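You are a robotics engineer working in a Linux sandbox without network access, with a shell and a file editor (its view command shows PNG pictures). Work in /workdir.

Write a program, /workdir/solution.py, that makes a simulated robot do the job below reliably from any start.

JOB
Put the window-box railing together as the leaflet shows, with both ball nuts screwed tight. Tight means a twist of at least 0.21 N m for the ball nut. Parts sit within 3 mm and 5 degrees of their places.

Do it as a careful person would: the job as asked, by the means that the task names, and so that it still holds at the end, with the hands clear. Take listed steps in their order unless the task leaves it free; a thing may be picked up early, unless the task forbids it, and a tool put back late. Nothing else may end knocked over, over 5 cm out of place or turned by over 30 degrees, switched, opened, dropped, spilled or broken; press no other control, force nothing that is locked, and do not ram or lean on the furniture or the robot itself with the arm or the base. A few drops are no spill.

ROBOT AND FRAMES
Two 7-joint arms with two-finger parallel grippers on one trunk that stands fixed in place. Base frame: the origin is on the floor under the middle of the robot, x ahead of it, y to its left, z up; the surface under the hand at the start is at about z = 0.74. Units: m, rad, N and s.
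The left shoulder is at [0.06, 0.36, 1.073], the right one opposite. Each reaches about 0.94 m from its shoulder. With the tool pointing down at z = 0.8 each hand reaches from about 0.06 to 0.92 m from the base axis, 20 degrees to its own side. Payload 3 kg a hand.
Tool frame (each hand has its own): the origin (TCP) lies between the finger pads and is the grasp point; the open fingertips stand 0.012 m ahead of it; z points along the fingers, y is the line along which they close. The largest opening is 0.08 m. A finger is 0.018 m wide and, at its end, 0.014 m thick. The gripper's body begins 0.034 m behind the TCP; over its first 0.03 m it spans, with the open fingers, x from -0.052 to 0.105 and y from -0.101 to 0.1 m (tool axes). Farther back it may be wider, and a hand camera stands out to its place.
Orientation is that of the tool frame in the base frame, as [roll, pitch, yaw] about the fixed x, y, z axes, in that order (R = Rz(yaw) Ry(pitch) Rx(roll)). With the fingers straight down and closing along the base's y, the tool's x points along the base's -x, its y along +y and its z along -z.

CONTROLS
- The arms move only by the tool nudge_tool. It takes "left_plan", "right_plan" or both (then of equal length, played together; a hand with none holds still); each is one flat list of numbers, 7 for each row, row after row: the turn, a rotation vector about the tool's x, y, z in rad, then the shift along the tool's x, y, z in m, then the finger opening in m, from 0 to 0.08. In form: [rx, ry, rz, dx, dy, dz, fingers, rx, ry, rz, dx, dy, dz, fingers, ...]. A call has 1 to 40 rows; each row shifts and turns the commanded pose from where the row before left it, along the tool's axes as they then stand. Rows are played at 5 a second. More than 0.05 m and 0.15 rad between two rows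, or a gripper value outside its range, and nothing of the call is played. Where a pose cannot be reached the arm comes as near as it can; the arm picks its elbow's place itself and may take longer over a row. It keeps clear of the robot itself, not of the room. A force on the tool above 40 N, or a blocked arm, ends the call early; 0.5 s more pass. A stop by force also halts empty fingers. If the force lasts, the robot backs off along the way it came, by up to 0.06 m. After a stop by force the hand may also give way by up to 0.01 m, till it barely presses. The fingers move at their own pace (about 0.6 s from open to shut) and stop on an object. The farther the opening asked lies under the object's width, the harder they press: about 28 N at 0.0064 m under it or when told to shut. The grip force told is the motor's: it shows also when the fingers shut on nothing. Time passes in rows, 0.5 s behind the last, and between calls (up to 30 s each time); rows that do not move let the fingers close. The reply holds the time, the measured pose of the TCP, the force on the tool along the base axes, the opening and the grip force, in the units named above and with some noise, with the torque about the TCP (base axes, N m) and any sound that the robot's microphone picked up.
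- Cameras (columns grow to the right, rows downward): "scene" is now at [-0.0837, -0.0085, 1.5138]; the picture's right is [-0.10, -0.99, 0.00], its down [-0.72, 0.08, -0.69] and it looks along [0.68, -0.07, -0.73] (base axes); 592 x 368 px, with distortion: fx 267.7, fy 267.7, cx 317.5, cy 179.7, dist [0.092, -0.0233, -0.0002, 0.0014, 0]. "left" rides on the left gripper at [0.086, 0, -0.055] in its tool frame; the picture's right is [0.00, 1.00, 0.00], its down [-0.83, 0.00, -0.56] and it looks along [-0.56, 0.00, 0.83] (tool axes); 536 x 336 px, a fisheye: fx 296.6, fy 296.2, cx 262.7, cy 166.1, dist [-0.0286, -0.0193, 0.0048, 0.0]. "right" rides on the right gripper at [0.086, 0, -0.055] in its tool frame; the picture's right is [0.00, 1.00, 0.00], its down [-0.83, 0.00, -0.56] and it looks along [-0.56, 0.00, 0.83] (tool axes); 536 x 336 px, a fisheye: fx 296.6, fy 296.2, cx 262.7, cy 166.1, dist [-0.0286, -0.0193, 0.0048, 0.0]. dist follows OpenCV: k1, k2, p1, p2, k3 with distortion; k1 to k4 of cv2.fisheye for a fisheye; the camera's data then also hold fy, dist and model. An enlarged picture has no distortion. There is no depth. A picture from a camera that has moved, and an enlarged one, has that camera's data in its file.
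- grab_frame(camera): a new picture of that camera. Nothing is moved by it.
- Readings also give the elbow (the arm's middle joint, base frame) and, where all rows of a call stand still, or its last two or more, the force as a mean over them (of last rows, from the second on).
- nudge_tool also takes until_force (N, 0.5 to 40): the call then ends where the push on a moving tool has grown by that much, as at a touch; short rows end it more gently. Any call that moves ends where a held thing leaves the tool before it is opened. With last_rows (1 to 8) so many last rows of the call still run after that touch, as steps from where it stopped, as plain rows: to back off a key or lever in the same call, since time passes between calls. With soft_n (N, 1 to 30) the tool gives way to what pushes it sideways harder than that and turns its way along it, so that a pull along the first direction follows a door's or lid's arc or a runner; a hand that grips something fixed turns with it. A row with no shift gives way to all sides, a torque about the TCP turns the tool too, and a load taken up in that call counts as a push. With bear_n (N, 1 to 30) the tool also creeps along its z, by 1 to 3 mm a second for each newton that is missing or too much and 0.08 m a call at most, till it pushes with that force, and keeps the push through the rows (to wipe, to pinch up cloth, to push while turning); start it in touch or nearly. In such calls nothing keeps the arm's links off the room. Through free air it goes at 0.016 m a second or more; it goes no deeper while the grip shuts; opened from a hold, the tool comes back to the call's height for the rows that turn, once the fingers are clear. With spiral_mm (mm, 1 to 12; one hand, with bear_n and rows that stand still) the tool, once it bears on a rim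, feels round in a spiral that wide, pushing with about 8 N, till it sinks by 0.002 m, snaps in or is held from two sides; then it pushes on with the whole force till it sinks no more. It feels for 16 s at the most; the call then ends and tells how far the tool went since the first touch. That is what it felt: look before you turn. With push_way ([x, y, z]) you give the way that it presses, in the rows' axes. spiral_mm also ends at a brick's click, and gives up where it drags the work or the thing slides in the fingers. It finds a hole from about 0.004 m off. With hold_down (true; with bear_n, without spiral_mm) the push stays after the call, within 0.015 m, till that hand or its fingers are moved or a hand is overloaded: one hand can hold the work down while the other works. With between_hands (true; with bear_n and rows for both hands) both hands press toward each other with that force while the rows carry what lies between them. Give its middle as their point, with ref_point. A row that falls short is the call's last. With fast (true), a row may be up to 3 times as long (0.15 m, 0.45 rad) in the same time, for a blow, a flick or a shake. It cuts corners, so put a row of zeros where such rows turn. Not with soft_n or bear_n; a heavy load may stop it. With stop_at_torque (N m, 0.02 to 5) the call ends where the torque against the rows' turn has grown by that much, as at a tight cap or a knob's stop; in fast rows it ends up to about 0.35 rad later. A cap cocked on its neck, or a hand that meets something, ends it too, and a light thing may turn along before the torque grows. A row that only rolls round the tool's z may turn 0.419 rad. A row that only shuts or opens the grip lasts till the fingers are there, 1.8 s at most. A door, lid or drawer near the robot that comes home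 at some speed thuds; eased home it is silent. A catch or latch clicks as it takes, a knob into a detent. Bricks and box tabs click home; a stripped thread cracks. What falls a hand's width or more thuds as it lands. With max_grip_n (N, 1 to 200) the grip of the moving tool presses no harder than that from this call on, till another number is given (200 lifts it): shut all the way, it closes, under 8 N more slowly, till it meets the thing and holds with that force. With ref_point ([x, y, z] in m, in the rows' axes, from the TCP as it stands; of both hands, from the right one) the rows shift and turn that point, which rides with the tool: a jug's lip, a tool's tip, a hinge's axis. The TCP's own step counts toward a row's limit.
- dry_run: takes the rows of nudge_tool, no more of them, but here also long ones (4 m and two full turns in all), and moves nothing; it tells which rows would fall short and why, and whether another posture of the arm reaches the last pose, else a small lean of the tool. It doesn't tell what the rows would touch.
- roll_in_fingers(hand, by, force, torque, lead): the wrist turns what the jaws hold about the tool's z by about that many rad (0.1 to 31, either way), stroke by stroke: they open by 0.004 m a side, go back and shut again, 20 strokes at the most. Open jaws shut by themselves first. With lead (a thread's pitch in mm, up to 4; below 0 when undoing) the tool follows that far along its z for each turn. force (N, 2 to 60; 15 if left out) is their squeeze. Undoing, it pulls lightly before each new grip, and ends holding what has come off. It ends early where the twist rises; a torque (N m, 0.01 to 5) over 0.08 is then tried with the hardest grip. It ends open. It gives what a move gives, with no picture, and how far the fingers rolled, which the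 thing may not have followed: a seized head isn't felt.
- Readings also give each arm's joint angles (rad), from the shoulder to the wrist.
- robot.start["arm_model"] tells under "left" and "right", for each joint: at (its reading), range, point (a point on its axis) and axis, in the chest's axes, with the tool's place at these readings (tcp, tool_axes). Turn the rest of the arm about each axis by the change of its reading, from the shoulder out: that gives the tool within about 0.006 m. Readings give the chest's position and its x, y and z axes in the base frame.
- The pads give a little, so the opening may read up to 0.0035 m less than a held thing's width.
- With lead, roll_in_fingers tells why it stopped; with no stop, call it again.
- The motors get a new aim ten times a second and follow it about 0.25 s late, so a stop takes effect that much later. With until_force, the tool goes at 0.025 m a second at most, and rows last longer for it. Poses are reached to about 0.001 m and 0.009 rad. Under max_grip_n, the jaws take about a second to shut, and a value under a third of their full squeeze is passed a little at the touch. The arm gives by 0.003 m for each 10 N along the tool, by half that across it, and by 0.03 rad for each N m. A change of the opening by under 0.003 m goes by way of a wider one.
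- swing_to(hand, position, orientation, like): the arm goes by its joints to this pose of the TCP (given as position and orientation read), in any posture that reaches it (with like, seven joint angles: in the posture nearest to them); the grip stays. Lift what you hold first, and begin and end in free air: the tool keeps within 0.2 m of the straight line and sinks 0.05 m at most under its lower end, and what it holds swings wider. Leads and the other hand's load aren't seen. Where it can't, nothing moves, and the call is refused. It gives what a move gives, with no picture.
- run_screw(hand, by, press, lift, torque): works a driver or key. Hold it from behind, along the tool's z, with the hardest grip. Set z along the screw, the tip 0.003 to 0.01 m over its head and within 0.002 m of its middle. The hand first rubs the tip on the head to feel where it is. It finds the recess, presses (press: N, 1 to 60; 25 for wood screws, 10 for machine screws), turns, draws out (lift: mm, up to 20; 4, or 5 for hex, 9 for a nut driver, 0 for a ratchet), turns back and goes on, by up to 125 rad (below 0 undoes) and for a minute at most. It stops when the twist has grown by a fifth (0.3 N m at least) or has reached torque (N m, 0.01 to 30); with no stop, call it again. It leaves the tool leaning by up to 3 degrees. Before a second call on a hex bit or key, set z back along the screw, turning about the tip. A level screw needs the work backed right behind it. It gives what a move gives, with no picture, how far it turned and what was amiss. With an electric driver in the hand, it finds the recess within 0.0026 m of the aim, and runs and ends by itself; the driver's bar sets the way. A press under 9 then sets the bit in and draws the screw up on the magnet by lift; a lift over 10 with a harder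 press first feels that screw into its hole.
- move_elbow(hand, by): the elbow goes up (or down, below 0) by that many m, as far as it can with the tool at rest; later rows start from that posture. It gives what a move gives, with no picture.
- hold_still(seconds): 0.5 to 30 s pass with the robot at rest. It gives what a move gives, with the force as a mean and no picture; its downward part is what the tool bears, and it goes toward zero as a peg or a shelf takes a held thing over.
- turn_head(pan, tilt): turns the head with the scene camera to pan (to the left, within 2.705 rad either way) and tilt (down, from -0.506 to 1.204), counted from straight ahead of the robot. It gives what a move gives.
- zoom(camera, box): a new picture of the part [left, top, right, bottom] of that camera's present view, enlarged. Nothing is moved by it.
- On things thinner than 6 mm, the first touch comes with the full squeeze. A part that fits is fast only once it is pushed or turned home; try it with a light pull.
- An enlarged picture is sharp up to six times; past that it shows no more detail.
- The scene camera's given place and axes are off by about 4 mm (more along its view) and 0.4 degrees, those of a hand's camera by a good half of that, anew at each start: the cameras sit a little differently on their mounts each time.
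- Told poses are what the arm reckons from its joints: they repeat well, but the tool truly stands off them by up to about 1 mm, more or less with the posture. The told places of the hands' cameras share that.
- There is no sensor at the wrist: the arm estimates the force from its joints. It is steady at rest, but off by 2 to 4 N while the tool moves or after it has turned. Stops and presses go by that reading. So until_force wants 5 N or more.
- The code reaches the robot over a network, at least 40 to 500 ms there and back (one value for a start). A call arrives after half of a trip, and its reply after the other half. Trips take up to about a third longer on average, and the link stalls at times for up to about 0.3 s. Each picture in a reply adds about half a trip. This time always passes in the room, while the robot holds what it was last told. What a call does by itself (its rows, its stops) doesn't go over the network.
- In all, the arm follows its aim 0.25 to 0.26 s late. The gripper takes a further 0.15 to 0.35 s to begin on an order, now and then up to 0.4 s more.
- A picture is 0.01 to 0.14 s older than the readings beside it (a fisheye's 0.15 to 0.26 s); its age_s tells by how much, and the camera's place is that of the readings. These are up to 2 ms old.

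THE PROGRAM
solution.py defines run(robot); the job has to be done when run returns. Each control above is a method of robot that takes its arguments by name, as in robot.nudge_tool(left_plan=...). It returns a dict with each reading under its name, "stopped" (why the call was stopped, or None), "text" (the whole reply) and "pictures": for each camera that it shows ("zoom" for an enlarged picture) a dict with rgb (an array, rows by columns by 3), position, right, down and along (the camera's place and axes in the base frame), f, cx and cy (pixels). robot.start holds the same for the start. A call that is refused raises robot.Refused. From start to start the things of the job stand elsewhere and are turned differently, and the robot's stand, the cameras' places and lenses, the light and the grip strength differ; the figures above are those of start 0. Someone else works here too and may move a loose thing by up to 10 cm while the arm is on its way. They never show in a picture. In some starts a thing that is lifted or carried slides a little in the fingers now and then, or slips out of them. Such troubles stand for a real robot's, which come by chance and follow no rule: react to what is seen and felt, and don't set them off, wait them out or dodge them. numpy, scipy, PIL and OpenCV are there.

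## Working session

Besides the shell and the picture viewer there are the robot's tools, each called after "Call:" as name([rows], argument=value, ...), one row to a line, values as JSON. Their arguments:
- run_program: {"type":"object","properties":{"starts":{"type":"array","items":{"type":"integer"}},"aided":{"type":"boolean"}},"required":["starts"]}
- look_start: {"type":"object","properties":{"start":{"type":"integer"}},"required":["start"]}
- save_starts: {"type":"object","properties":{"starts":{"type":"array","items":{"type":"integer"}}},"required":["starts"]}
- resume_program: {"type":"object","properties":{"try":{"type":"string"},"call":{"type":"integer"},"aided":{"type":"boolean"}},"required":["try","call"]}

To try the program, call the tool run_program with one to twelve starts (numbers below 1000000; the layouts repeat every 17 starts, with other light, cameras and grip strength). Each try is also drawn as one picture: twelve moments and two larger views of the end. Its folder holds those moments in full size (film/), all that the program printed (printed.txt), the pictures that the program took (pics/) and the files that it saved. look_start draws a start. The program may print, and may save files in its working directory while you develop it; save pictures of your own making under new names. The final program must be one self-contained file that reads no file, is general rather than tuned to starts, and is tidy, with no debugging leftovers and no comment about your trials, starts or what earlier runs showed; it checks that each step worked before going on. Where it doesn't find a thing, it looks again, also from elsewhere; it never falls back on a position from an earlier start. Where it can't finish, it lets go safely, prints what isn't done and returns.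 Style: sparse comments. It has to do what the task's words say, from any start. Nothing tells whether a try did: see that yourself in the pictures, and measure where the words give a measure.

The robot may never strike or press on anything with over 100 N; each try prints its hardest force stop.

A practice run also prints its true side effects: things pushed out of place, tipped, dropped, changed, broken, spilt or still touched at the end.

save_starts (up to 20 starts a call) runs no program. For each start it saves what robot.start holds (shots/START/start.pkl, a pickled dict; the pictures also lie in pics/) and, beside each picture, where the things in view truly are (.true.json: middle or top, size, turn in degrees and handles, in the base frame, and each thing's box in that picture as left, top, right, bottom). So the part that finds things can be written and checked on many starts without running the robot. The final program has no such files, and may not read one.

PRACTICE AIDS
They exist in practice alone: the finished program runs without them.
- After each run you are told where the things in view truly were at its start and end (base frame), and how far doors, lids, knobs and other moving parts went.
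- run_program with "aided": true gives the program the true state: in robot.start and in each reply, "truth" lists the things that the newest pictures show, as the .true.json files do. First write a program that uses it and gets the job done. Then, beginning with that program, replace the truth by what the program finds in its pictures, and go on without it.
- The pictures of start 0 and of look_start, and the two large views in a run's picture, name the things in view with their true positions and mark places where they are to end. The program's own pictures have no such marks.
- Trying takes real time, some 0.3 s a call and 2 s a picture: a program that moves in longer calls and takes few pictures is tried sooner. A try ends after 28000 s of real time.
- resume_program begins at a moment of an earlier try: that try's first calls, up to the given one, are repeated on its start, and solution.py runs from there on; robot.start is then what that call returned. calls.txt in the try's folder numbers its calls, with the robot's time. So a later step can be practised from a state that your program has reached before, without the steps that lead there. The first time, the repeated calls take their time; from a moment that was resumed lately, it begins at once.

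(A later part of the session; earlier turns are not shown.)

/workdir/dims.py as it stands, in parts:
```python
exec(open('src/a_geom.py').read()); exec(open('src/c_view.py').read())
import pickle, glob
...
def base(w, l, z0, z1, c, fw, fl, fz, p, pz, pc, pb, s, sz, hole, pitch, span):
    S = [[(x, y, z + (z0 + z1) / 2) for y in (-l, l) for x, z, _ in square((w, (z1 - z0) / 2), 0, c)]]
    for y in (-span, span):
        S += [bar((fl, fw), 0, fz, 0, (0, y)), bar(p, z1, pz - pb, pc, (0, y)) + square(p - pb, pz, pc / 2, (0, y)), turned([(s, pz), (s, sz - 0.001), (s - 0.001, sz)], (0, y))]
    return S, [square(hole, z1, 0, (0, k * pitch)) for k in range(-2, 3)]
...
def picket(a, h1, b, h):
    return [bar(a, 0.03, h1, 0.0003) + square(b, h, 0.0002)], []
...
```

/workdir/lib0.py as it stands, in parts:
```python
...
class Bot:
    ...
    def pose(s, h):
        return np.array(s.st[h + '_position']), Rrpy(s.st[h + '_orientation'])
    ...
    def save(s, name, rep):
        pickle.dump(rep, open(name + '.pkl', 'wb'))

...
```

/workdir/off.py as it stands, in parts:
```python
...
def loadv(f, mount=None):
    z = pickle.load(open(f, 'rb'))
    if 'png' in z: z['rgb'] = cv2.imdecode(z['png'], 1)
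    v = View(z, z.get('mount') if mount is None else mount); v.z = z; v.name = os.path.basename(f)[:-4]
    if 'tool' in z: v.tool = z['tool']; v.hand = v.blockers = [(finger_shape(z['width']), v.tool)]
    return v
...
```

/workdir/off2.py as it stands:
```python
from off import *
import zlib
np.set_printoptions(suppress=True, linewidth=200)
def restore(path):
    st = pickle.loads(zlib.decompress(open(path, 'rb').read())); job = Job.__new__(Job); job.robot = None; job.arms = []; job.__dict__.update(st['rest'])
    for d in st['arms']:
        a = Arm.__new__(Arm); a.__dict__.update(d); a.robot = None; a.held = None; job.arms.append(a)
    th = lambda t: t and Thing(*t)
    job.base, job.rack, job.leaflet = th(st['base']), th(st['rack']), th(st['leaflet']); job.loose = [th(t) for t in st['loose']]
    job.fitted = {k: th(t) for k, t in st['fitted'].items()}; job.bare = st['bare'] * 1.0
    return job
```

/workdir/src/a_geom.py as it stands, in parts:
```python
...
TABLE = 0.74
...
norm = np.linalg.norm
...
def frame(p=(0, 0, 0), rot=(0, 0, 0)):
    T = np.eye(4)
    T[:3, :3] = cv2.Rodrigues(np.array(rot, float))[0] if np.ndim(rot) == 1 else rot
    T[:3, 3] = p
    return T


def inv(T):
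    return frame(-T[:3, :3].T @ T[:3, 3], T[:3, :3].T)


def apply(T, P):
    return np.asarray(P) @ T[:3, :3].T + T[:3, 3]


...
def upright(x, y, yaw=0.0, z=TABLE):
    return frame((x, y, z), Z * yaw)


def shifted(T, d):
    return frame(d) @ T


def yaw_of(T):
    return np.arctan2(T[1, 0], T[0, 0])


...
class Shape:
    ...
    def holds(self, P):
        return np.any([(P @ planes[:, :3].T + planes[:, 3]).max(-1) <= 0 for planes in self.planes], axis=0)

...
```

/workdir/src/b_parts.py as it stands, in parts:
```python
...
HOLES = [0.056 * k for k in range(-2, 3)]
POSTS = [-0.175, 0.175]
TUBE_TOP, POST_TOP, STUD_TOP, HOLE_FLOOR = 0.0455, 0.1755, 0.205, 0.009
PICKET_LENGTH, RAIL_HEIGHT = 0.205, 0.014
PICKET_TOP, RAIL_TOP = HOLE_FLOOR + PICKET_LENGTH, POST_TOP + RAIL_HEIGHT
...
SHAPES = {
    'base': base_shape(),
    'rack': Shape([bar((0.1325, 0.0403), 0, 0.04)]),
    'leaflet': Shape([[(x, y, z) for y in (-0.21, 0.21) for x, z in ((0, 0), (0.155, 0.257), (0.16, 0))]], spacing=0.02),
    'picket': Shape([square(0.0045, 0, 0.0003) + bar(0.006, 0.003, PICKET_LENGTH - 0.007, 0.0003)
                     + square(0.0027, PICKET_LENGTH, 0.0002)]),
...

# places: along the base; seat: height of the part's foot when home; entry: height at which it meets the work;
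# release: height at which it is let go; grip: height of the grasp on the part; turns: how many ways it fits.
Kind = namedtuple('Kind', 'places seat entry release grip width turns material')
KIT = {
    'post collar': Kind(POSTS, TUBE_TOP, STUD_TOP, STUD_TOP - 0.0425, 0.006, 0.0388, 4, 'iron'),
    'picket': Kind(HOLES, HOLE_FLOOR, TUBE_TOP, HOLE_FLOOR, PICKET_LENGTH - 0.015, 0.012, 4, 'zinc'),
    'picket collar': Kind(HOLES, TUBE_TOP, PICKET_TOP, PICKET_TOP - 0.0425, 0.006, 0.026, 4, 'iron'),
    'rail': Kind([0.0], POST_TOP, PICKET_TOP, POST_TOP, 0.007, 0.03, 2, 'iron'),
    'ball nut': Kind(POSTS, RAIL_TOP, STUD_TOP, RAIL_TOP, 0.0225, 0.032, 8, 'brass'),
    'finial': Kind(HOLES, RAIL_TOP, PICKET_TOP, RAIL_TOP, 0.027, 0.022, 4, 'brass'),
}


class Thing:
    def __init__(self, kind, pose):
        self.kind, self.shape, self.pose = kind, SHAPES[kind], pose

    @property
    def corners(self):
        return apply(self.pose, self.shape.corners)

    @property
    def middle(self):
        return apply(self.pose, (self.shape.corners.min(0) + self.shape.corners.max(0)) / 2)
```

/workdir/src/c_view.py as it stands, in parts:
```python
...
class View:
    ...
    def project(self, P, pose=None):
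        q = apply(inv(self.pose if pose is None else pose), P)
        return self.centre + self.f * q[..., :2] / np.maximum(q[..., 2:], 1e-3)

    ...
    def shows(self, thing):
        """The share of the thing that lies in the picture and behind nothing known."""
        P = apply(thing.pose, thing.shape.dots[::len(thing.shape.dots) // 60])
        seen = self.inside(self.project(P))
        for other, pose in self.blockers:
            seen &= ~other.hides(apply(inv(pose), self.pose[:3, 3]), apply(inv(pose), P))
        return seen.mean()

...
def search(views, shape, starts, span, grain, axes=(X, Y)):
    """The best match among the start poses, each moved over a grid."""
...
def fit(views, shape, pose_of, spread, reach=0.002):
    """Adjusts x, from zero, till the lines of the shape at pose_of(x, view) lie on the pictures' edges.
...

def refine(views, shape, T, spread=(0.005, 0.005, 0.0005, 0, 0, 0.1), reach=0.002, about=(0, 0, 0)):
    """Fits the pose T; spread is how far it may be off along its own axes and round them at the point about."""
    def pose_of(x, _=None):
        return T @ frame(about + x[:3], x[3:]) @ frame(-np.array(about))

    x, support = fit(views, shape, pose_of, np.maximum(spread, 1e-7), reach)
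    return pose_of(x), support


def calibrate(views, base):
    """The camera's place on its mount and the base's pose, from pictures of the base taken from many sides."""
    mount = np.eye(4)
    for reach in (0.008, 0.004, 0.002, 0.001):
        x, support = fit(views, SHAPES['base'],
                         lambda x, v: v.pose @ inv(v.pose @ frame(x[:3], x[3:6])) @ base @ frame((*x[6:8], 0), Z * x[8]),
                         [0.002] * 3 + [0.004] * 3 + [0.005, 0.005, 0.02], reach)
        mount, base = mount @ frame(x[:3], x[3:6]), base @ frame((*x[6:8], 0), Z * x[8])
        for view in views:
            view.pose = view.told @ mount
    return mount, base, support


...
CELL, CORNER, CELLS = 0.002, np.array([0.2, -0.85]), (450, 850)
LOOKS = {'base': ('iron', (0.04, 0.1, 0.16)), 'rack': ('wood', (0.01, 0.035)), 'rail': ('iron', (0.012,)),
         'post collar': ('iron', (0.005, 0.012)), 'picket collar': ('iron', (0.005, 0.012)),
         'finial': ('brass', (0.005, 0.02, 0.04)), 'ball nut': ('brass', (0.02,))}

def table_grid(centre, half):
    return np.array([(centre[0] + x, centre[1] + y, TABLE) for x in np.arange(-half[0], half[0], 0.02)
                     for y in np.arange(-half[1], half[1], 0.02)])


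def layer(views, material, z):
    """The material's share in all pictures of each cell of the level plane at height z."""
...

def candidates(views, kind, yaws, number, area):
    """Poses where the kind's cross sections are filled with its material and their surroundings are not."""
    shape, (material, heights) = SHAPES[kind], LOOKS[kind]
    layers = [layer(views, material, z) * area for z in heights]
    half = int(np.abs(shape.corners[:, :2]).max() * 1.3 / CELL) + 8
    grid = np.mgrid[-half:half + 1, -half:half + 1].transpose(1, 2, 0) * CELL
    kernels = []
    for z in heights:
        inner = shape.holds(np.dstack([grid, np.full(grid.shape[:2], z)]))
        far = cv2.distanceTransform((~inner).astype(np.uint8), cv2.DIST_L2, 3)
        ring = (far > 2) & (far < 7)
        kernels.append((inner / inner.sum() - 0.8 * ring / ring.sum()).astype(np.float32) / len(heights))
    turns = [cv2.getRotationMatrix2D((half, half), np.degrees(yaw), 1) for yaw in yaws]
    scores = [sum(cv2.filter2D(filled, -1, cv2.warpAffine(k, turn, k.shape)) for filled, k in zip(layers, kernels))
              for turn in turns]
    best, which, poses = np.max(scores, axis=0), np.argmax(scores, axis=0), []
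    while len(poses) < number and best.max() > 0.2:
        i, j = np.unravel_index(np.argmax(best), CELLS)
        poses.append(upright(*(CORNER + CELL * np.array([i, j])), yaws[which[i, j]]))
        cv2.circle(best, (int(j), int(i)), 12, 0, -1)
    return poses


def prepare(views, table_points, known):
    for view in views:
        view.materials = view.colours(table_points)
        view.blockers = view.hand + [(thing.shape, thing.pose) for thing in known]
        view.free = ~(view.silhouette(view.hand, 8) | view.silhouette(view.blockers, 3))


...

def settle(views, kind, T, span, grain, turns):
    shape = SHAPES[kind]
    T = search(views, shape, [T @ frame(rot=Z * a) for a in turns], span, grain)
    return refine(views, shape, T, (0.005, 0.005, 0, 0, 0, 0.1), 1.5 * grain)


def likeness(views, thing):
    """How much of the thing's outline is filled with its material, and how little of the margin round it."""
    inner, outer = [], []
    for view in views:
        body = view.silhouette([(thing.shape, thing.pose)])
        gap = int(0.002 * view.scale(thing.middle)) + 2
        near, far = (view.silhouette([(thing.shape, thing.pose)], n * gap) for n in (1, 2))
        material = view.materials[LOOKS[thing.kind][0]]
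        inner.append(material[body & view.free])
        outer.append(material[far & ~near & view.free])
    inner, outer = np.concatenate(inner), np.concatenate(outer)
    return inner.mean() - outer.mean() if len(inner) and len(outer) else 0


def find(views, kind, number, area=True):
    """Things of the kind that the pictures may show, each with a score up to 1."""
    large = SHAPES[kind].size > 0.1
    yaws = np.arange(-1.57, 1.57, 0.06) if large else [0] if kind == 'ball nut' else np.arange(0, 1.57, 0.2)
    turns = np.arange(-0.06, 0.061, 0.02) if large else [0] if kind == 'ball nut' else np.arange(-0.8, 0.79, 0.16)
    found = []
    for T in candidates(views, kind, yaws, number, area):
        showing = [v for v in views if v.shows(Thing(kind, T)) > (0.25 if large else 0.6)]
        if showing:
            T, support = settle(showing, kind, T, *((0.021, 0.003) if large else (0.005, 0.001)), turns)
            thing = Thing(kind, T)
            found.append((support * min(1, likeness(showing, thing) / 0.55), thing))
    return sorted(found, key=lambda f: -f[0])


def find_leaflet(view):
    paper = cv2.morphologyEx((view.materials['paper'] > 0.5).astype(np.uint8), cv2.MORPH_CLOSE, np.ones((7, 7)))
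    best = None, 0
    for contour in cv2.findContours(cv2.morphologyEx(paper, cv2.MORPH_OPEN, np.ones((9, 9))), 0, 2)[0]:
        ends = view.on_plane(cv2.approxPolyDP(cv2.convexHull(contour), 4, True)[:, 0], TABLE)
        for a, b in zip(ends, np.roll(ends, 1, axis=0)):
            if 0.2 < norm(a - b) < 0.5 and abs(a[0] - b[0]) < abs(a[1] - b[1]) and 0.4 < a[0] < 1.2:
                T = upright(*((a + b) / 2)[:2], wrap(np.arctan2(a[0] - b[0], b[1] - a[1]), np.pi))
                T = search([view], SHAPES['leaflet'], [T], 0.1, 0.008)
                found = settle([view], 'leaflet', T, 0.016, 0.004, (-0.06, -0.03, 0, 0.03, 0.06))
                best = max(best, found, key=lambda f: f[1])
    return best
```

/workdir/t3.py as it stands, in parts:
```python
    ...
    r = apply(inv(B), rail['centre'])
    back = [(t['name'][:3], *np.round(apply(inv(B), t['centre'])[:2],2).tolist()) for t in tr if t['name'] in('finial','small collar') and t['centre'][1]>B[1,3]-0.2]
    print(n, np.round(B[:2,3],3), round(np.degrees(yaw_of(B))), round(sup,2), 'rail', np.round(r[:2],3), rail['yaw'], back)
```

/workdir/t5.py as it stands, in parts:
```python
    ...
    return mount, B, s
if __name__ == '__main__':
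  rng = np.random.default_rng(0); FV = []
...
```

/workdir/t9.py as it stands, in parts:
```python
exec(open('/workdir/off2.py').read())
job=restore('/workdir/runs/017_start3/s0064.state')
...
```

```bash
cd /workdir && for n in 5 8 9 12; do echo == $n; grep -B4 "^TROUBLE" runs/019_start$n/log.txt | grep -v STOPPED | cut -c1-135; done; grep -h "missing" runs/019_*/log.txt | sort | uniq -c; for n in 0 1 5 6 7 8 9 10 11 12 13 14; do echo -n "$n: "; grep "^take\|DROPPED" runs/019_start$n/log.txt | grep DROP | awk '{printf "%s %s %.2f | ", $2, ($3=="nut"||$3=="collar")?$3:"", ($3=="nut"||$3=="collar")?$4:$3}'; echo; done
```

```text
== 5
  #89 126.0 nudge r 3 {'until_force': 8} p[0.483, -0.1842, 0.7671] w0.042 F[0.9, -0.1, 1.4] M[0.16, 0.23, 0.07] q[0.0, 2.5, -0.0, 0.2, 
  #90 127.4 nudge r 2  p[0.4829, -0.1842, 0.7672] w0.0216 F[2.2, 1.4, 1.5] M[0.0, 0.34, 0.04] q[0.0, 2.5, -0.0, 0.2, 0.2] 
  #91 128.4 nudge r 2  p[0.4832, -0.1842, 0.7826] w0.0216 F[0.9, -1.1, 0.5] M[0.27, 0.32, -0.02] q[0.0, 2.5, -0.0, 0.3, 0.2] 
  #92 129.8 nudge r 4  p[0.4905, -0.1986, 0.8874] w0.0 F[1.2, 1.1, 0.5] M[0.04, 0.3, 0.03] q[0.0, 2.5, -0.0, 0.5, 0.1] 
TROUBLE a finial slipped out of the fingers
--
  #119 166.3 nudge r 6  p[0.6032, -0.2841, 0.8496] w0.0384 F[-0.8, 0.4, -1.0] M[0.0, -0.25, 0.05] q[-0.9, 2.1, -0.2, 0.8, 2.1] 
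  #120 167.7 nudge r 2  p[0.6032, -0.2837, 0.8498] w0.0504 F[0.7, 1.8, 0.4] M[-0.13, -0.19, 0.04] q[-0.9, 2.1, -0.2, 0.8, 2.1] ['heard:
DROPPED post collar 0.08110748281835391 [ 0.60297112 -0.28372866  0.84940748]
  #121 169.3 nudge r 5  p[0.5996, -0.1426, 1.0009] w0.0504 F[0.1, 0.0, -0.5] M[0.05, -0.23, 0.06] q[-1.2, 1.8, 0.1, 1.3, 1.9] 
TROUBLE there is no free way for the arm
== 8
  #69 99.1 nudge l 3 {'until_force': 8} p[0.6145, 0.2308, 0.9365] w0.0318 F[1.8, 0.3, -0.6] M[-0.1, 0.22, -0.02] q[0.0, 2.1, 0.0, 0.8, 
  #70 99.9 nudge l 1 {'until_force': 8} p[0.6146, 0.2323, 0.9353] w0.0318 F[-0.9, -2.4, 0.0] M[0.28, -0.16, 0.0] q[0.0, 2.1, 0.0, 0.8, 
  #71 101.3 nudge l 2  p[0.6146, 0.2323, 0.9353] w0.0119 F[0.3, -1.6, -1.4] M[0.27, 0.03, 0.03] q[0.0, 2.1, 0.0, 0.8, 0.2] 
  #72 102.7 nudge l 4  p[0.6145, 0.2323, 0.9856] w0.0 F[-0.8, -0.9, -0.9] M[0.14, -0.32, 0.01] q[0.0, 2.1, 0.0, 0.9, 0.2] 
TROUBLE a picket slipped out of the fingers
take finial right at [ 0.445 -0.233  0.74 ] cost 0.06 lean 0.00 yaw -21
  #73 103.5 nudge l 1  p[0.6143, 0.2324, 0.9859] w0.0 F[-1.3, -1.8, -0.3] M[0.32, -0.19, 0.08] q[0.0, 2.1, 0.0, 0.9, 0.2] ['stopped in 
TROUBLE the arm was stopped on its way
== 9
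  #126 166.5 nudge r 7  p[0.4561, -0.2529, 0.8042] w0.0462 F[-1.6, -0.9, 0.8] M[-0.19, -0.12, 0.02] q[0.0, 2.7, 0.0, 0.2, -0.1] 
  #127 169.1 nudge r 3 {'until_force': 8} p[0.4573, -0.2532, 0.7618] w0.0462 F[1.6, 0.2, 2.1] M[-0.01, 0.13, -0.24] q[-0.0, 2.6, -0.0, 
  #128 171.2 nudge r 8  p[0.4547, -0.2545, 1.0002] w0.0462 F[2.4, -0.8, -0.9] M[-0.01, 0.2, -0.19] q[-0.0, 2.6, 0.0, 0.8, -0.1] 
TROUBLE the fingers met something at a picket collar
== 12
  #90 153.6 nudge r 2  p[0.5333, -0.274, 0.7676] w0.0216 F[-0.6, -0.6, 0.7] M[0.02, -0.24, -0.08] q[0.0, 2.4, -0.0, 0.3, -0.7] 
  #91 154.8 nudge r 2  p[0.5335, -0.2736, 0.7819] w0.0216 F[-0.2, 0.9, -1.9] M[-0.04, -0.15, -0.16] q[0.0, 2.4, -0.0, 0.3, -0.7] 
  #92 157.2 nudge r 6  p[0.5262, -0.2809, 0.9605] w0.0 F[-1.6, 0.4, 0.8] M[-0.03, -0.27, -0.1] q[0.0, 2.5, 0.0, 0.7, -0.7] ['stopped in
TROUBLE a finial slipped out of the fingers
      1   missing {'picket': 1}
     11   missing {}
0: picket  0.05 | finial  0.10 | ball nut 0.15 | picket collar 0.14 | 
1: picket  0.02 | finial  0.17 | ball nut 0.16 | post collar 0.07 | 
5: picket  0.07 | ball nut 0.15 | post collar 0.08 | 
6: picket  0.02 | finial  0.18 | ball nut 0.08 | post collar 0.05 | 
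7: picket  0.05 | finial  0.11 | ball nut 0.15 | picket collar 0.14 | 
8: ball nut 0.11 | post collar 0.06 | 
9: picket  0.06 | finial  0.06 | ball nut 0.12 | 
10: picket  0.05 | finial  0.16 | ball nut 0.07 | post collar 0.17 | 
11: picket  0.07 | finial  0.18 | ball nut 0.13 | post collar 0.13 | 
12: picket  0.06 | ball nut 0.09 | picket collar 0.13 | 
13: picket  0.04 | finial  0.16 | ball nut 0.09 | picket collar 0.09 | 
14: picket  0.03 | finial  0.13 | ball nut 0.09 | post collar 0.09 | 
```

```bash
cd /workdir && cat > drops.py <<'E'
exec(open('/workdir/off2.py').read())
def drops():
    out = []
    for n in (0, 1, 5, 6, 7, 8, 9, 10, 11, 12, 13, 14):
        R = f'/workdir/runs/019_start{n}/'; fs = sorted(glob.glob(R + 'v*.pkl'))
        dr = [l for l in open(R + 'log.txt') if l.startswith('DROPPED')]
        takes = [i for i, f in enumerate(fs) if 'take' in f and i + 1 < len(fs) and 'survey' in fs[i + 1]]
        for l, i in zip(dr, takes):
            kind = [k for k in KIT if l.startswith('DROPPED ' + k + ' 0')][0]; near = np.array(l.split('[')[1].strip(']\n').split(), float)
            out.append((n, kind, near, [f for f in fs[i + 1:i + 4] if 'survey' in f]))
    return out
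if __name__ == '__main__':
    for kinds, name in ((['picket'], 'a'), (['ball nut', 'post collar', 'picket collar', 'finial'], 'b')):
        ims = []
        for n, kind, near, fs in sorted(drops(), key=lambda d: d[1]):
            if kind in kinds:
                v = loadv(fs[0]); im = (255 * (v.rgb / 255.) ** 0.7).astype(np.uint8)
                if kind != 'picket':
                    c = v.project(np.r_[near[:2], TABLE]).astype(int); im = cv2.copyMakeBorder(im, 200, 200, 200, 200, 0)[c[1] + 80:c[1] + 320, c[0] + 80:c[0] + 320]
                s = 300 if kind == 'picket' else 190; im = cv2.resize(im, (s, s), interpolation=cv2.INTER_AREA); cv2.putText(im, f'{n} {kind}', (4, 14), 0, 0.45, (255, 0, 0), 1); ims.append(im)
        cols = 4 if name == 'a' else 8
        while len(ims) % cols: ims.append(ims[0] * 0)
        Image.fromarray(np.vstack([np.hstack(ims[i:i + cols]) for i in range(0, len(ims), cols)])).save(f'pics/{name}.png')
E
python3 drops.py; grep -l "'picket': 1" runs/019*/log.txt
```

```text
runs/019_start9/log.txt
```

View /workdir/pics/a.png

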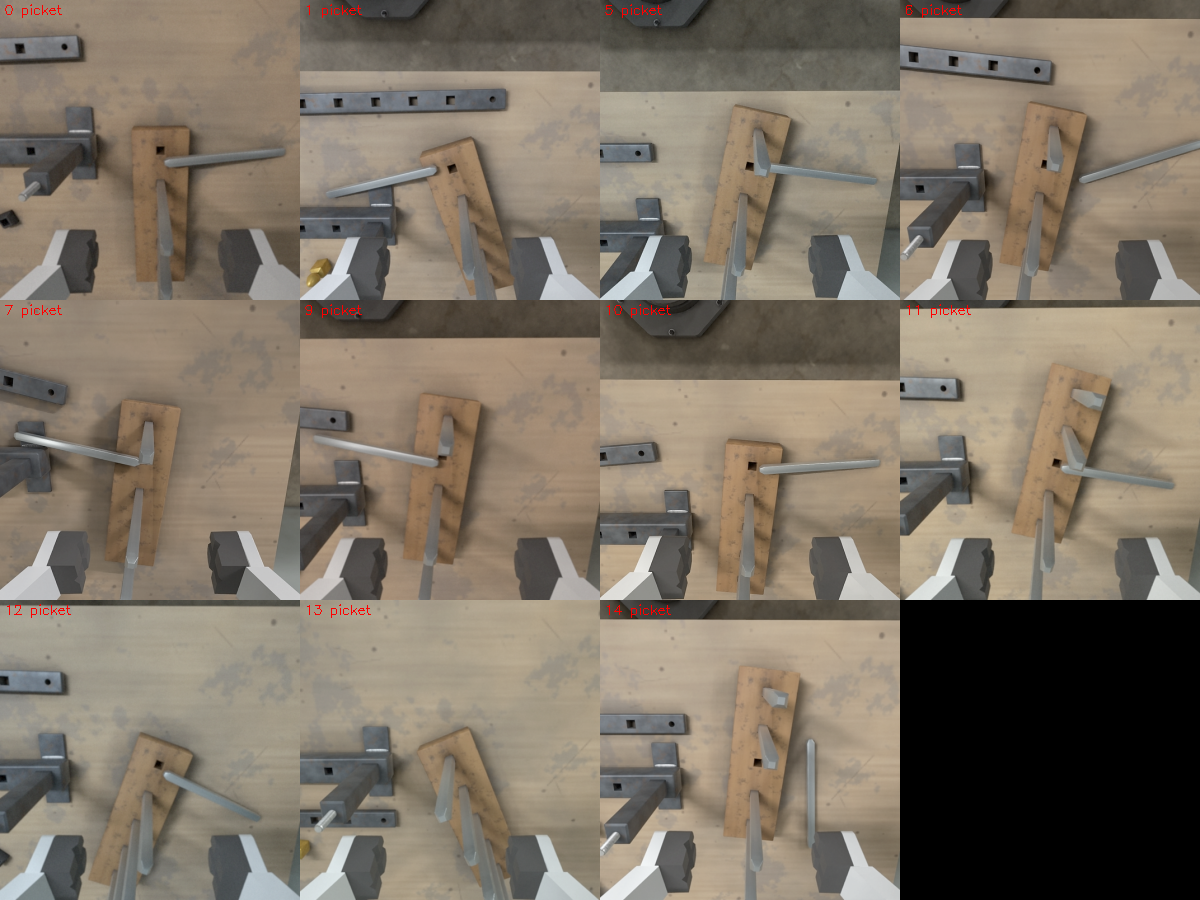

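View /workdir/pics/b.png

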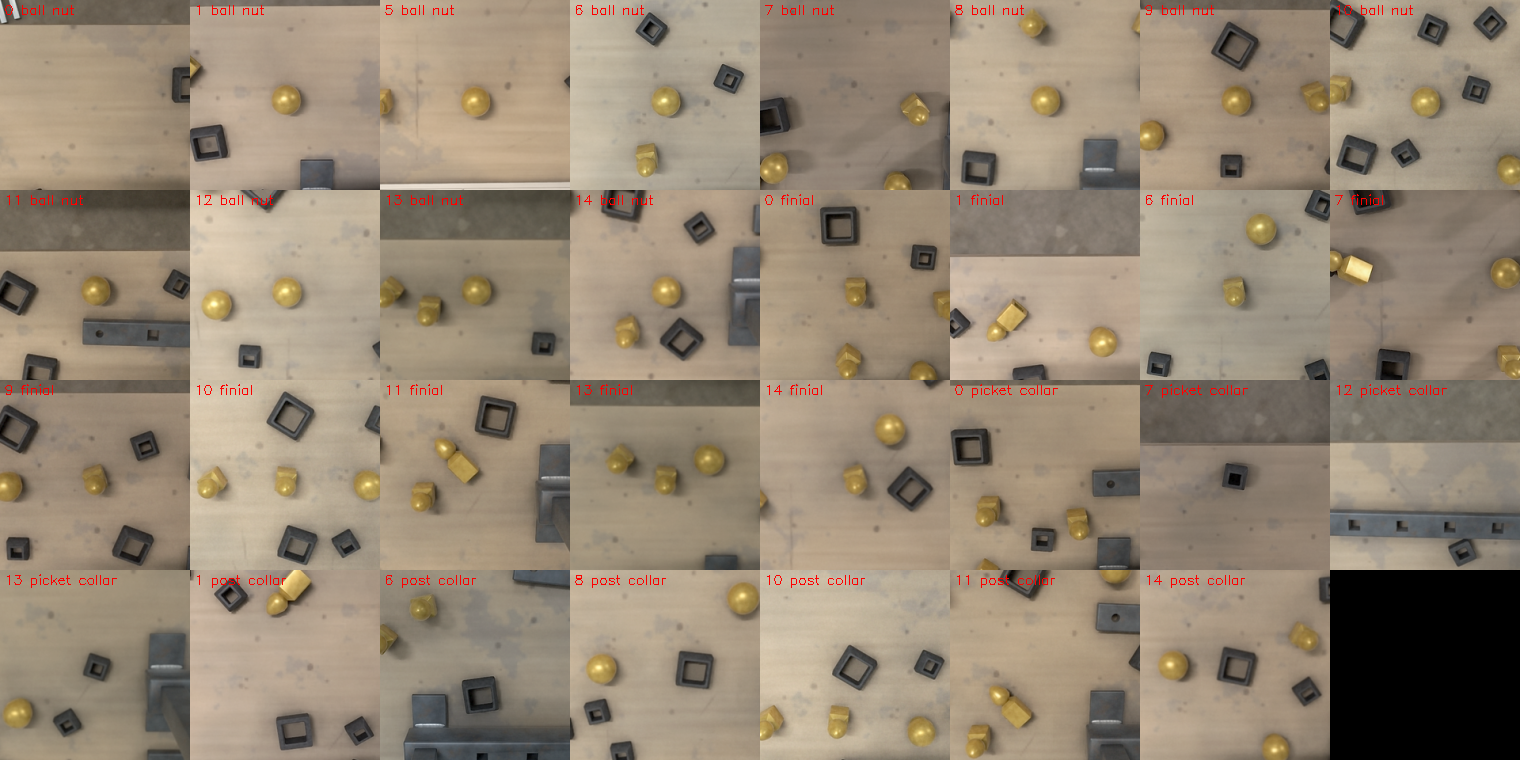

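```bash
cd /workdir && cp -r src src_v1 && python3 - <<'E'
s=open('src/b_parts.py').read()
a=s.index("# places: along the base")
s=s[:a]+'''# places: along the base; seat: height of the part's foot when home; entry: height at which it meets the work;
# depth: how far it is pushed on from above; hold: height of the pads on the part; turns: in how many ways it fits;
# falls: the tilts at which it may come to lie.
Kind = namedtuple('Kind', 'places seat entry depth hold width turns falls')
KIT = {
    'post collar': Kind(POSTS, TUBE_TOP, STUD_TOP, 0.0425, 0.006, 0.0388, 4, (np.pi / 2, np.pi)),
    'picket': Kind(HOLES, HOLE_FLOOR, TUBE_TOP, TUBE_TOP - HOLE_FLOOR, PICKET_LENGTH - 0.019, 0.012, 4, (np.pi / 2,)),
    'picket collar': Kind(HOLES, TUBE_TOP, PICKET_TOP, 0.0425, 0.006, 0.026, 4, (np.pi / 2, np.pi)),
    'rail': Kind([0.0], POST_TOP, PICKET_TOP, PICKET_TOP - POST_TOP, 0.0135, 0.03, 2, ()),
    'ball nut': Kind(POSTS, RAIL_TOP, STUD_TOP, 0.008, 0.02, 0.032, 8, (1.35,)),
    'finial': Kind(HOLES, RAIL_TOP, PICKET_TOP, PICKET_TOP - RAIL_TOP, 0.022, 0.022, 4, (np.pi / 2,)),
}


class Thing:
    def __init__(self, kind, pose):
        self.kind, self.shape, self.pose = kind, SHAPES[kind], pose

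    @property
    def corners(self):
        return apply(self.pose, self.shape.corners)

    @property
    def middle(self):
        return apply(self.pose, self.shape.bounds[0].mean(0))

    @property
    def tilt(self):
        return np.arccos(np.clip(self.pose[2, 2], -1, 1))

    @property
    def fallen(self):
        return self.tilt > 0.5

    def spun(self, angle):
        """The pose turned about the vertical through the middle."""
        return frame(self.middle, Z * angle) @ frame(-self.middle) @ self.pose


def resting(kind, tilt):
    """The pose of a part that is tilted about its x axis and lies centred on z = 0."""
    thing = Thing(kind, frame(rot=X * tilt))
    return shifted(thing.pose, -np.r_[thing.middle[:2], thing.corners[:, 2].min()])
'''
open('src/b_parts.py','w').write(s)

s=open('src/c_view.py').read()
a=s.index("def refine("); b=s.index("def calibrate(")
s=s[:a]+'''def refine(views, shape, T, spread, reach=0.002, axes=np.eye(4)):
    """Fits the pose T; spread is how far it may be off along and round the axes, which are given in its frame."""
    def pose_of(x, _=None):
        return T @ axes @ frame(x[:3], x[3:]) @ inv(axes)

    x, support = fit(views, shape, pose_of, np.maximum(spread, 1e-7), reach)
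    return pose_of(x), support


'''+s[b:]
s=s.replace("""LOOKS = {'base': ('iron', (0.04, 0.1, 0.16)), 'rack': ('wood', (0.01, 0.035)), 'rail': ('iron', (0.012,)),
         'post collar': ('iron', (0.005, 0.012)), 'picket collar': ('iron', (0.005, 0.012)),
         'finial': ('brass', (0.005, 0.02, 0.04)), 'ball nut': ('brass', (0.02,))}""",
"""LOOKS = {'base': ('iron', (0.04, 0.1, 0.16)), 'rack': ('wood', (0.01, 0.035)), 'rail': ('iron', (0.012,)),
         'post collar': ('iron', (0.005, 0.012)), 'picket collar': ('iron', (0.005, 0.012)), 'picket': ('zinc', ()),
         'finial': ('brass', (0.005, 0.02, 0.04)), 'ball nut': ('brass', (0.02,))}""")
s=s.replace("def candidates(views, kind, yaws, number, area):","def candidates(views, kind, rest, yaws, number, area):")
s=s.replace("""    layers = [layer(views, material, z) * area for z in heights]
    half = int(np.abs(shape.corners[:, :2]).max() * 1.3 / CELL) + 8
""","""    if rest[2, 2] < 0.9:
        heights = [Thing(kind, rest).middle[2]]
    layers = [layer(views, material, z) * area for z in heights]
    half = int(np.abs(apply(rest, shape.corners)[:, :2]).max() * 1.3 / CELL) + 8
""")
s=s.replace("inner = shape.holds(np.dstack([grid, np.full(grid.shape[:2], z)]))","inner = shape.holds(apply(inv(rest), np.dstack([grid, np.full(grid.shape[:2], z)])))")
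s=s.replace("poses.append(upright(*(CORNER + CELL * np.array([i, j])), yaws[which[i, j]]))","poses.append(upright(*(CORNER + CELL * np.array([i, j])), yaws[which[i, j]]) @ rest)")
a=s.index("def settle("); b=s.index("def likeness(")
s=s[:a]+'''def settle(views, thing, span, grain, turns):
    """The pose of a thing on the table, looked for within the span and among the turns, and its support."""
    found = Thing(thing.kind, search(views, thing.shape, [thing.spun(a) for a in turns], span, grain))
    level = inv(found.pose) @ frame(found.middle)
    return refine(views, thing.shape, found.pose, (0.005, 0.005, 0, 0, 0, 0.1), 1.5 * grain, level)


def settle_picket(views, picket):
    """The same for a fallen picket, which may rest on something with either end."""
    level = upright(*picket.middle[:2], yaw_of(picket.pose))
    starts = [level @ frame(rot=Z * turn) @ resting('picket', np.pi / 2 + slope)
              for turn in np.arange(-0.06, 0.061, 0.02) for slope in (-0.5, -0.35, -0.22, -0.1, 0, 0.1, 0.22, 0.35, 0.5)]
    T = search(views, picket.shape, starts, 0.036, 0.003)
    T = search(views, picket.shape, [T], 0.04, 0.0015, [T[:3, 2]])
    middle = frame(Z * PICKET_LENGTH / 2)
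    fits = [refine(views, picket.shape, T @ middle @ frame(rot=X * end) @ inv(middle), (0.004, 0.004, 0.004, 0.04, 0.04, 0),
                   0.004, middle) for end in (0, np.pi)]
    return max(fits, key=lambda found: found[1])


'''+s[b:]
a=s.index("def find("); b=s.index("def find_leaflet(")
s=s[:a]+'''def turns_to_try(thing):
    if thing.shape.size > 0.1:
        return np.arange(-0.06, 0.061, 0.02)
    return [0] if thing.kind == 'ball nut' and not thing.fallen else np.arange(-0.8, 0.79, 0.16)


def find(views, kind, number, area=True, tilt=0.0):
    """Things of the kind that the pictures may show at this tilt, each with a score up to 1."""
    large = SHAPES[kind].size > 0.1
    yaws = np.arange(-1.57, 1.57, 0.06) if large else np.arange(0, 6.28 if 0 < tilt < np.pi else 1.57, 0.2)
    found = []
    for T in candidates(views, kind, resting(kind, tilt), yaws, number, area):
        thing = Thing(kind, T)
        showing = [v for v in views if v.shows(thing) > (0.25 if large else 0.6)]
        if showing:
            if kind == 'picket':
                thing.pose, support = settle_picket(showing, thing)
            else:
                thing.pose, support = settle(showing, thing, *((0.021, 0.003) if large else (0.005, 0.001)), turns_to_try(thing))
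            found.append((support * min(1, likeness(showing, thing) / 0.55), thing))
    return sorted(found, key=lambda f: -f[0])


'''+s[b:]
s=s.replace("found = settle([view], 'leaflet', T, 0.016,","found = settle([view], Thing('leaflet', T), 0.016,")
open('src/c_view.py','w').write(s)
E
cat > t11.py <<'E'
from drops import *
kinds = sys.argv[1:]
for n, kind, near, fs in drops():
    if kind.replace(' ', '_') not in kinds: continue
    V = [loadv(f) for f in fs]; known = [Thing(k, p) for k, p in V[0].z['things']]; base = known[0]
    prepare(V, table_grid(base.pose[:2, 3], (0.21, 0.5)), known)
    area = np.zeros(CELLS, bool); area[int((base.pose[0, 3] - 0.24 - 0.2) / CELL):, int((base.pose[1, 3] - 0.6 + 0.85) / CELL):int((base.pose[1, 3] + 0.6 + 0.85) / CELL)] = True
    t = time.time(); out = []
    for tilt in ((0,) if kind != 'picket' else ()) + KIT[kind].falls:
        out += [(round(s, 2), round(np.degrees(th.tilt)), th.middle.round(3).tolist()) + ((th.pose[:3, 2].round(2).tolist(),) if kind == 'picket' else ()) for s, th in find(V, kind, 2, area, tilt)]
    tr = {tuple(t_['centre']): t_['tilt'] for v in V for t_ in v.z['truth'] if t_['name'] == {'picket collar': 'small collar'}.get(kind, kind) and all(norm(np.array(t_['centre']) - k.middle) > 0.008 for k in known)}
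    print(n, kind, f'{time.time() - t:.1f}s', *[' '.join(map(str, o)) + ' |' for o in sorted(out, reverse=True)[:3]], 'TRUE', tr)
E
python3 t11.py picket finial 2>&1 | sed 's/np.float64//g'
```

```text
0 picket 2.2s 0.8 74 [0.704, 0.455, 0.768] [0.01, -0.96, 0.28] | 0.79 75 [0.704, 0.455, 0.768] [0.02, -0.97, 0.26] | TRUE {(0.702, 0.456, 0.77): 105}
0 finial 1.3s 0.66 0 [0.588, -0.274, 0.768] | 0.38 90 [0.589, -0.286, 0.751] | 0.34 90 [0.588, -0.262, 0.751] | TRUE {(0.587, -0.274, 0.768): 0}
1 picket 2.7s 0.69 76 [0.618, 0.13, 0.764] [-0.31, 0.92, 0.24] | 0.69 76 [0.618, 0.13, 0.764] [-0.31, 0.92, 0.24] | TRUE {(0.618, 0.129, 0.768): 103}
1 finial 1.6s 0.87 90 [0.526, -0.384, 0.751] | 0.43 90 [0.505, -0.364, 0.751] | 0.36 0 [0.514, -0.373, 0.768] | TRUE {(0.527, -0.384, 0.751): 90}
5 picket 3.0s 0.65 103 [0.577, 0.471, 0.766] [0.2, 0.95, -0.22] | 0.65 103 [0.577, 0.471, 0.766] [0.2, 0.95, -0.22] | TRUE {(0.576, 0.471, 0.768): 104}
6 picket 3.5s 0.67 89 [0.56, 0.504, 0.744] [-0.32, 0.95, 0.02] | 0.66 89 [0.56, 0.504, 0.744] [0.31, -0.95, 0.03] | TRUE {(0.558, 0.503, 0.746): 90}
6 finial 1.7s 0.66 0 [0.575, -0.327, 0.768] | 0.4 90 [0.573, -0.315, 0.751] | 0.31 90 [0.578, -0.338, 0.751] | TRUE {(0.574, -0.327, 0.768): 0}
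7 picket 3.1s 0.98 77 [0.567, 0.252, 0.771] [0.15, 0.96, 0.23] | 0.98 77 [0.567, 0.252, 0.771] [0.15, 0.96, 0.23] | TRUE {(0.566, 0.251, 0.772): 102}
7 finial 1.7s 0.48 90 [0.626, -0.428, 0.751] | 0.4 0 [0.625, -0.42, 0.768] | 0.25 90 [0.64, -0.402, 0.751] | TRUE {(0.624, -0.43, 0.763): 72}
9 picket 2.7s 0.77 105 [0.557, 0.227, 0.767] [-0.13, -0.96, -0.25] | 0.77 105 [0.557, 0.227, 0.767] [-0.13, -0.96, -0.25] | TRUE {(0.556, 0.228, 0.77): 105, (0.665, 0.317, 0.848): 0}
9 finial 1.6s 0.64 0 [0.492, -0.308, 0.768] | 0.44 90 [0.489, -0.297, 0.751] | 0.32 90 [0.498, -0.324, 0.751] | TRUE {(0.492, -0.308, 0.768): 0}
10 picket 3.4s 0.76 75 [0.527, 0.414, 0.767] [-0.02, -0.96, 0.26] | 0.76 75 [0.527, 0.414, 0.767] [-0.02, -0.96, 0.26] | TRUE {(0.526, 0.415, 0.769): 104}
10 finial 1.7s 0.66 0 [0.581, -0.451, 0.768] | 0.37 90 [0.583, -0.44, 0.751] | 0.37 90 [0.58, -0.463, 0.751] | TRUE {(0.581, -0.45, 0.768): 0}
11 picket 3.1s 0.69 74 [0.594, 0.445, 0.769] [-0.25, -0.93, 0.28] | 0.65 91 [0.601, 0.442, 0.745] [0.19, 0.98, -0.02] | TRUE {(0.593, 0.446, 0.77): 104}
11 finial 1.8s 0.83 90 [0.544, -0.291, 0.751] | 0.33 0 [0.556, -0.281, 0.768] | 0.31 90 [0.566, -0.271, 0.751] | TRUE {(0.543, -0.292, 0.751): 90}
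12 picket 3.3s 0.78 74 [0.73, 0.388, 0.769] [-0.5, -0.82, 0.27] | 0.72 105 [0.731, 0.389, 0.769] [0.5, 0.83, -0.26] | TRUE {(0.729, 0.389, 0.77): 104}
13 picket 1.1s TRUE {(0.575, 0.241, 0.849): 2}
13 finial 2.0s 0.58 0 [0.428, -0.294, 0.768] | 0.4 90 [0.426, -0.306, 0.751] | 0.28 90 [0.427, -0.278, 0.751] | TRUE {(0.428, -0.295, 0.768): 0}
14 picket 3.4s 0.78 90 [0.624, 0.421, 0.746] [1.0, 0.08, -0.01] | 0.78 90 [0.624, 0.421, 0.746] [1.0, 0.08, -0.01] | TRUE {(0.625, 0.422, 0.746): 90}
14 finial 2.8s 0.61 0 [0.626, -0.316, 0.768] | 0.34 90 [0.632, -0.332, 0.751] | 0.22 90 [0.625, -0.303, 0.751] | TRUE {(0.626, -0.316, 0.768): 0}
```

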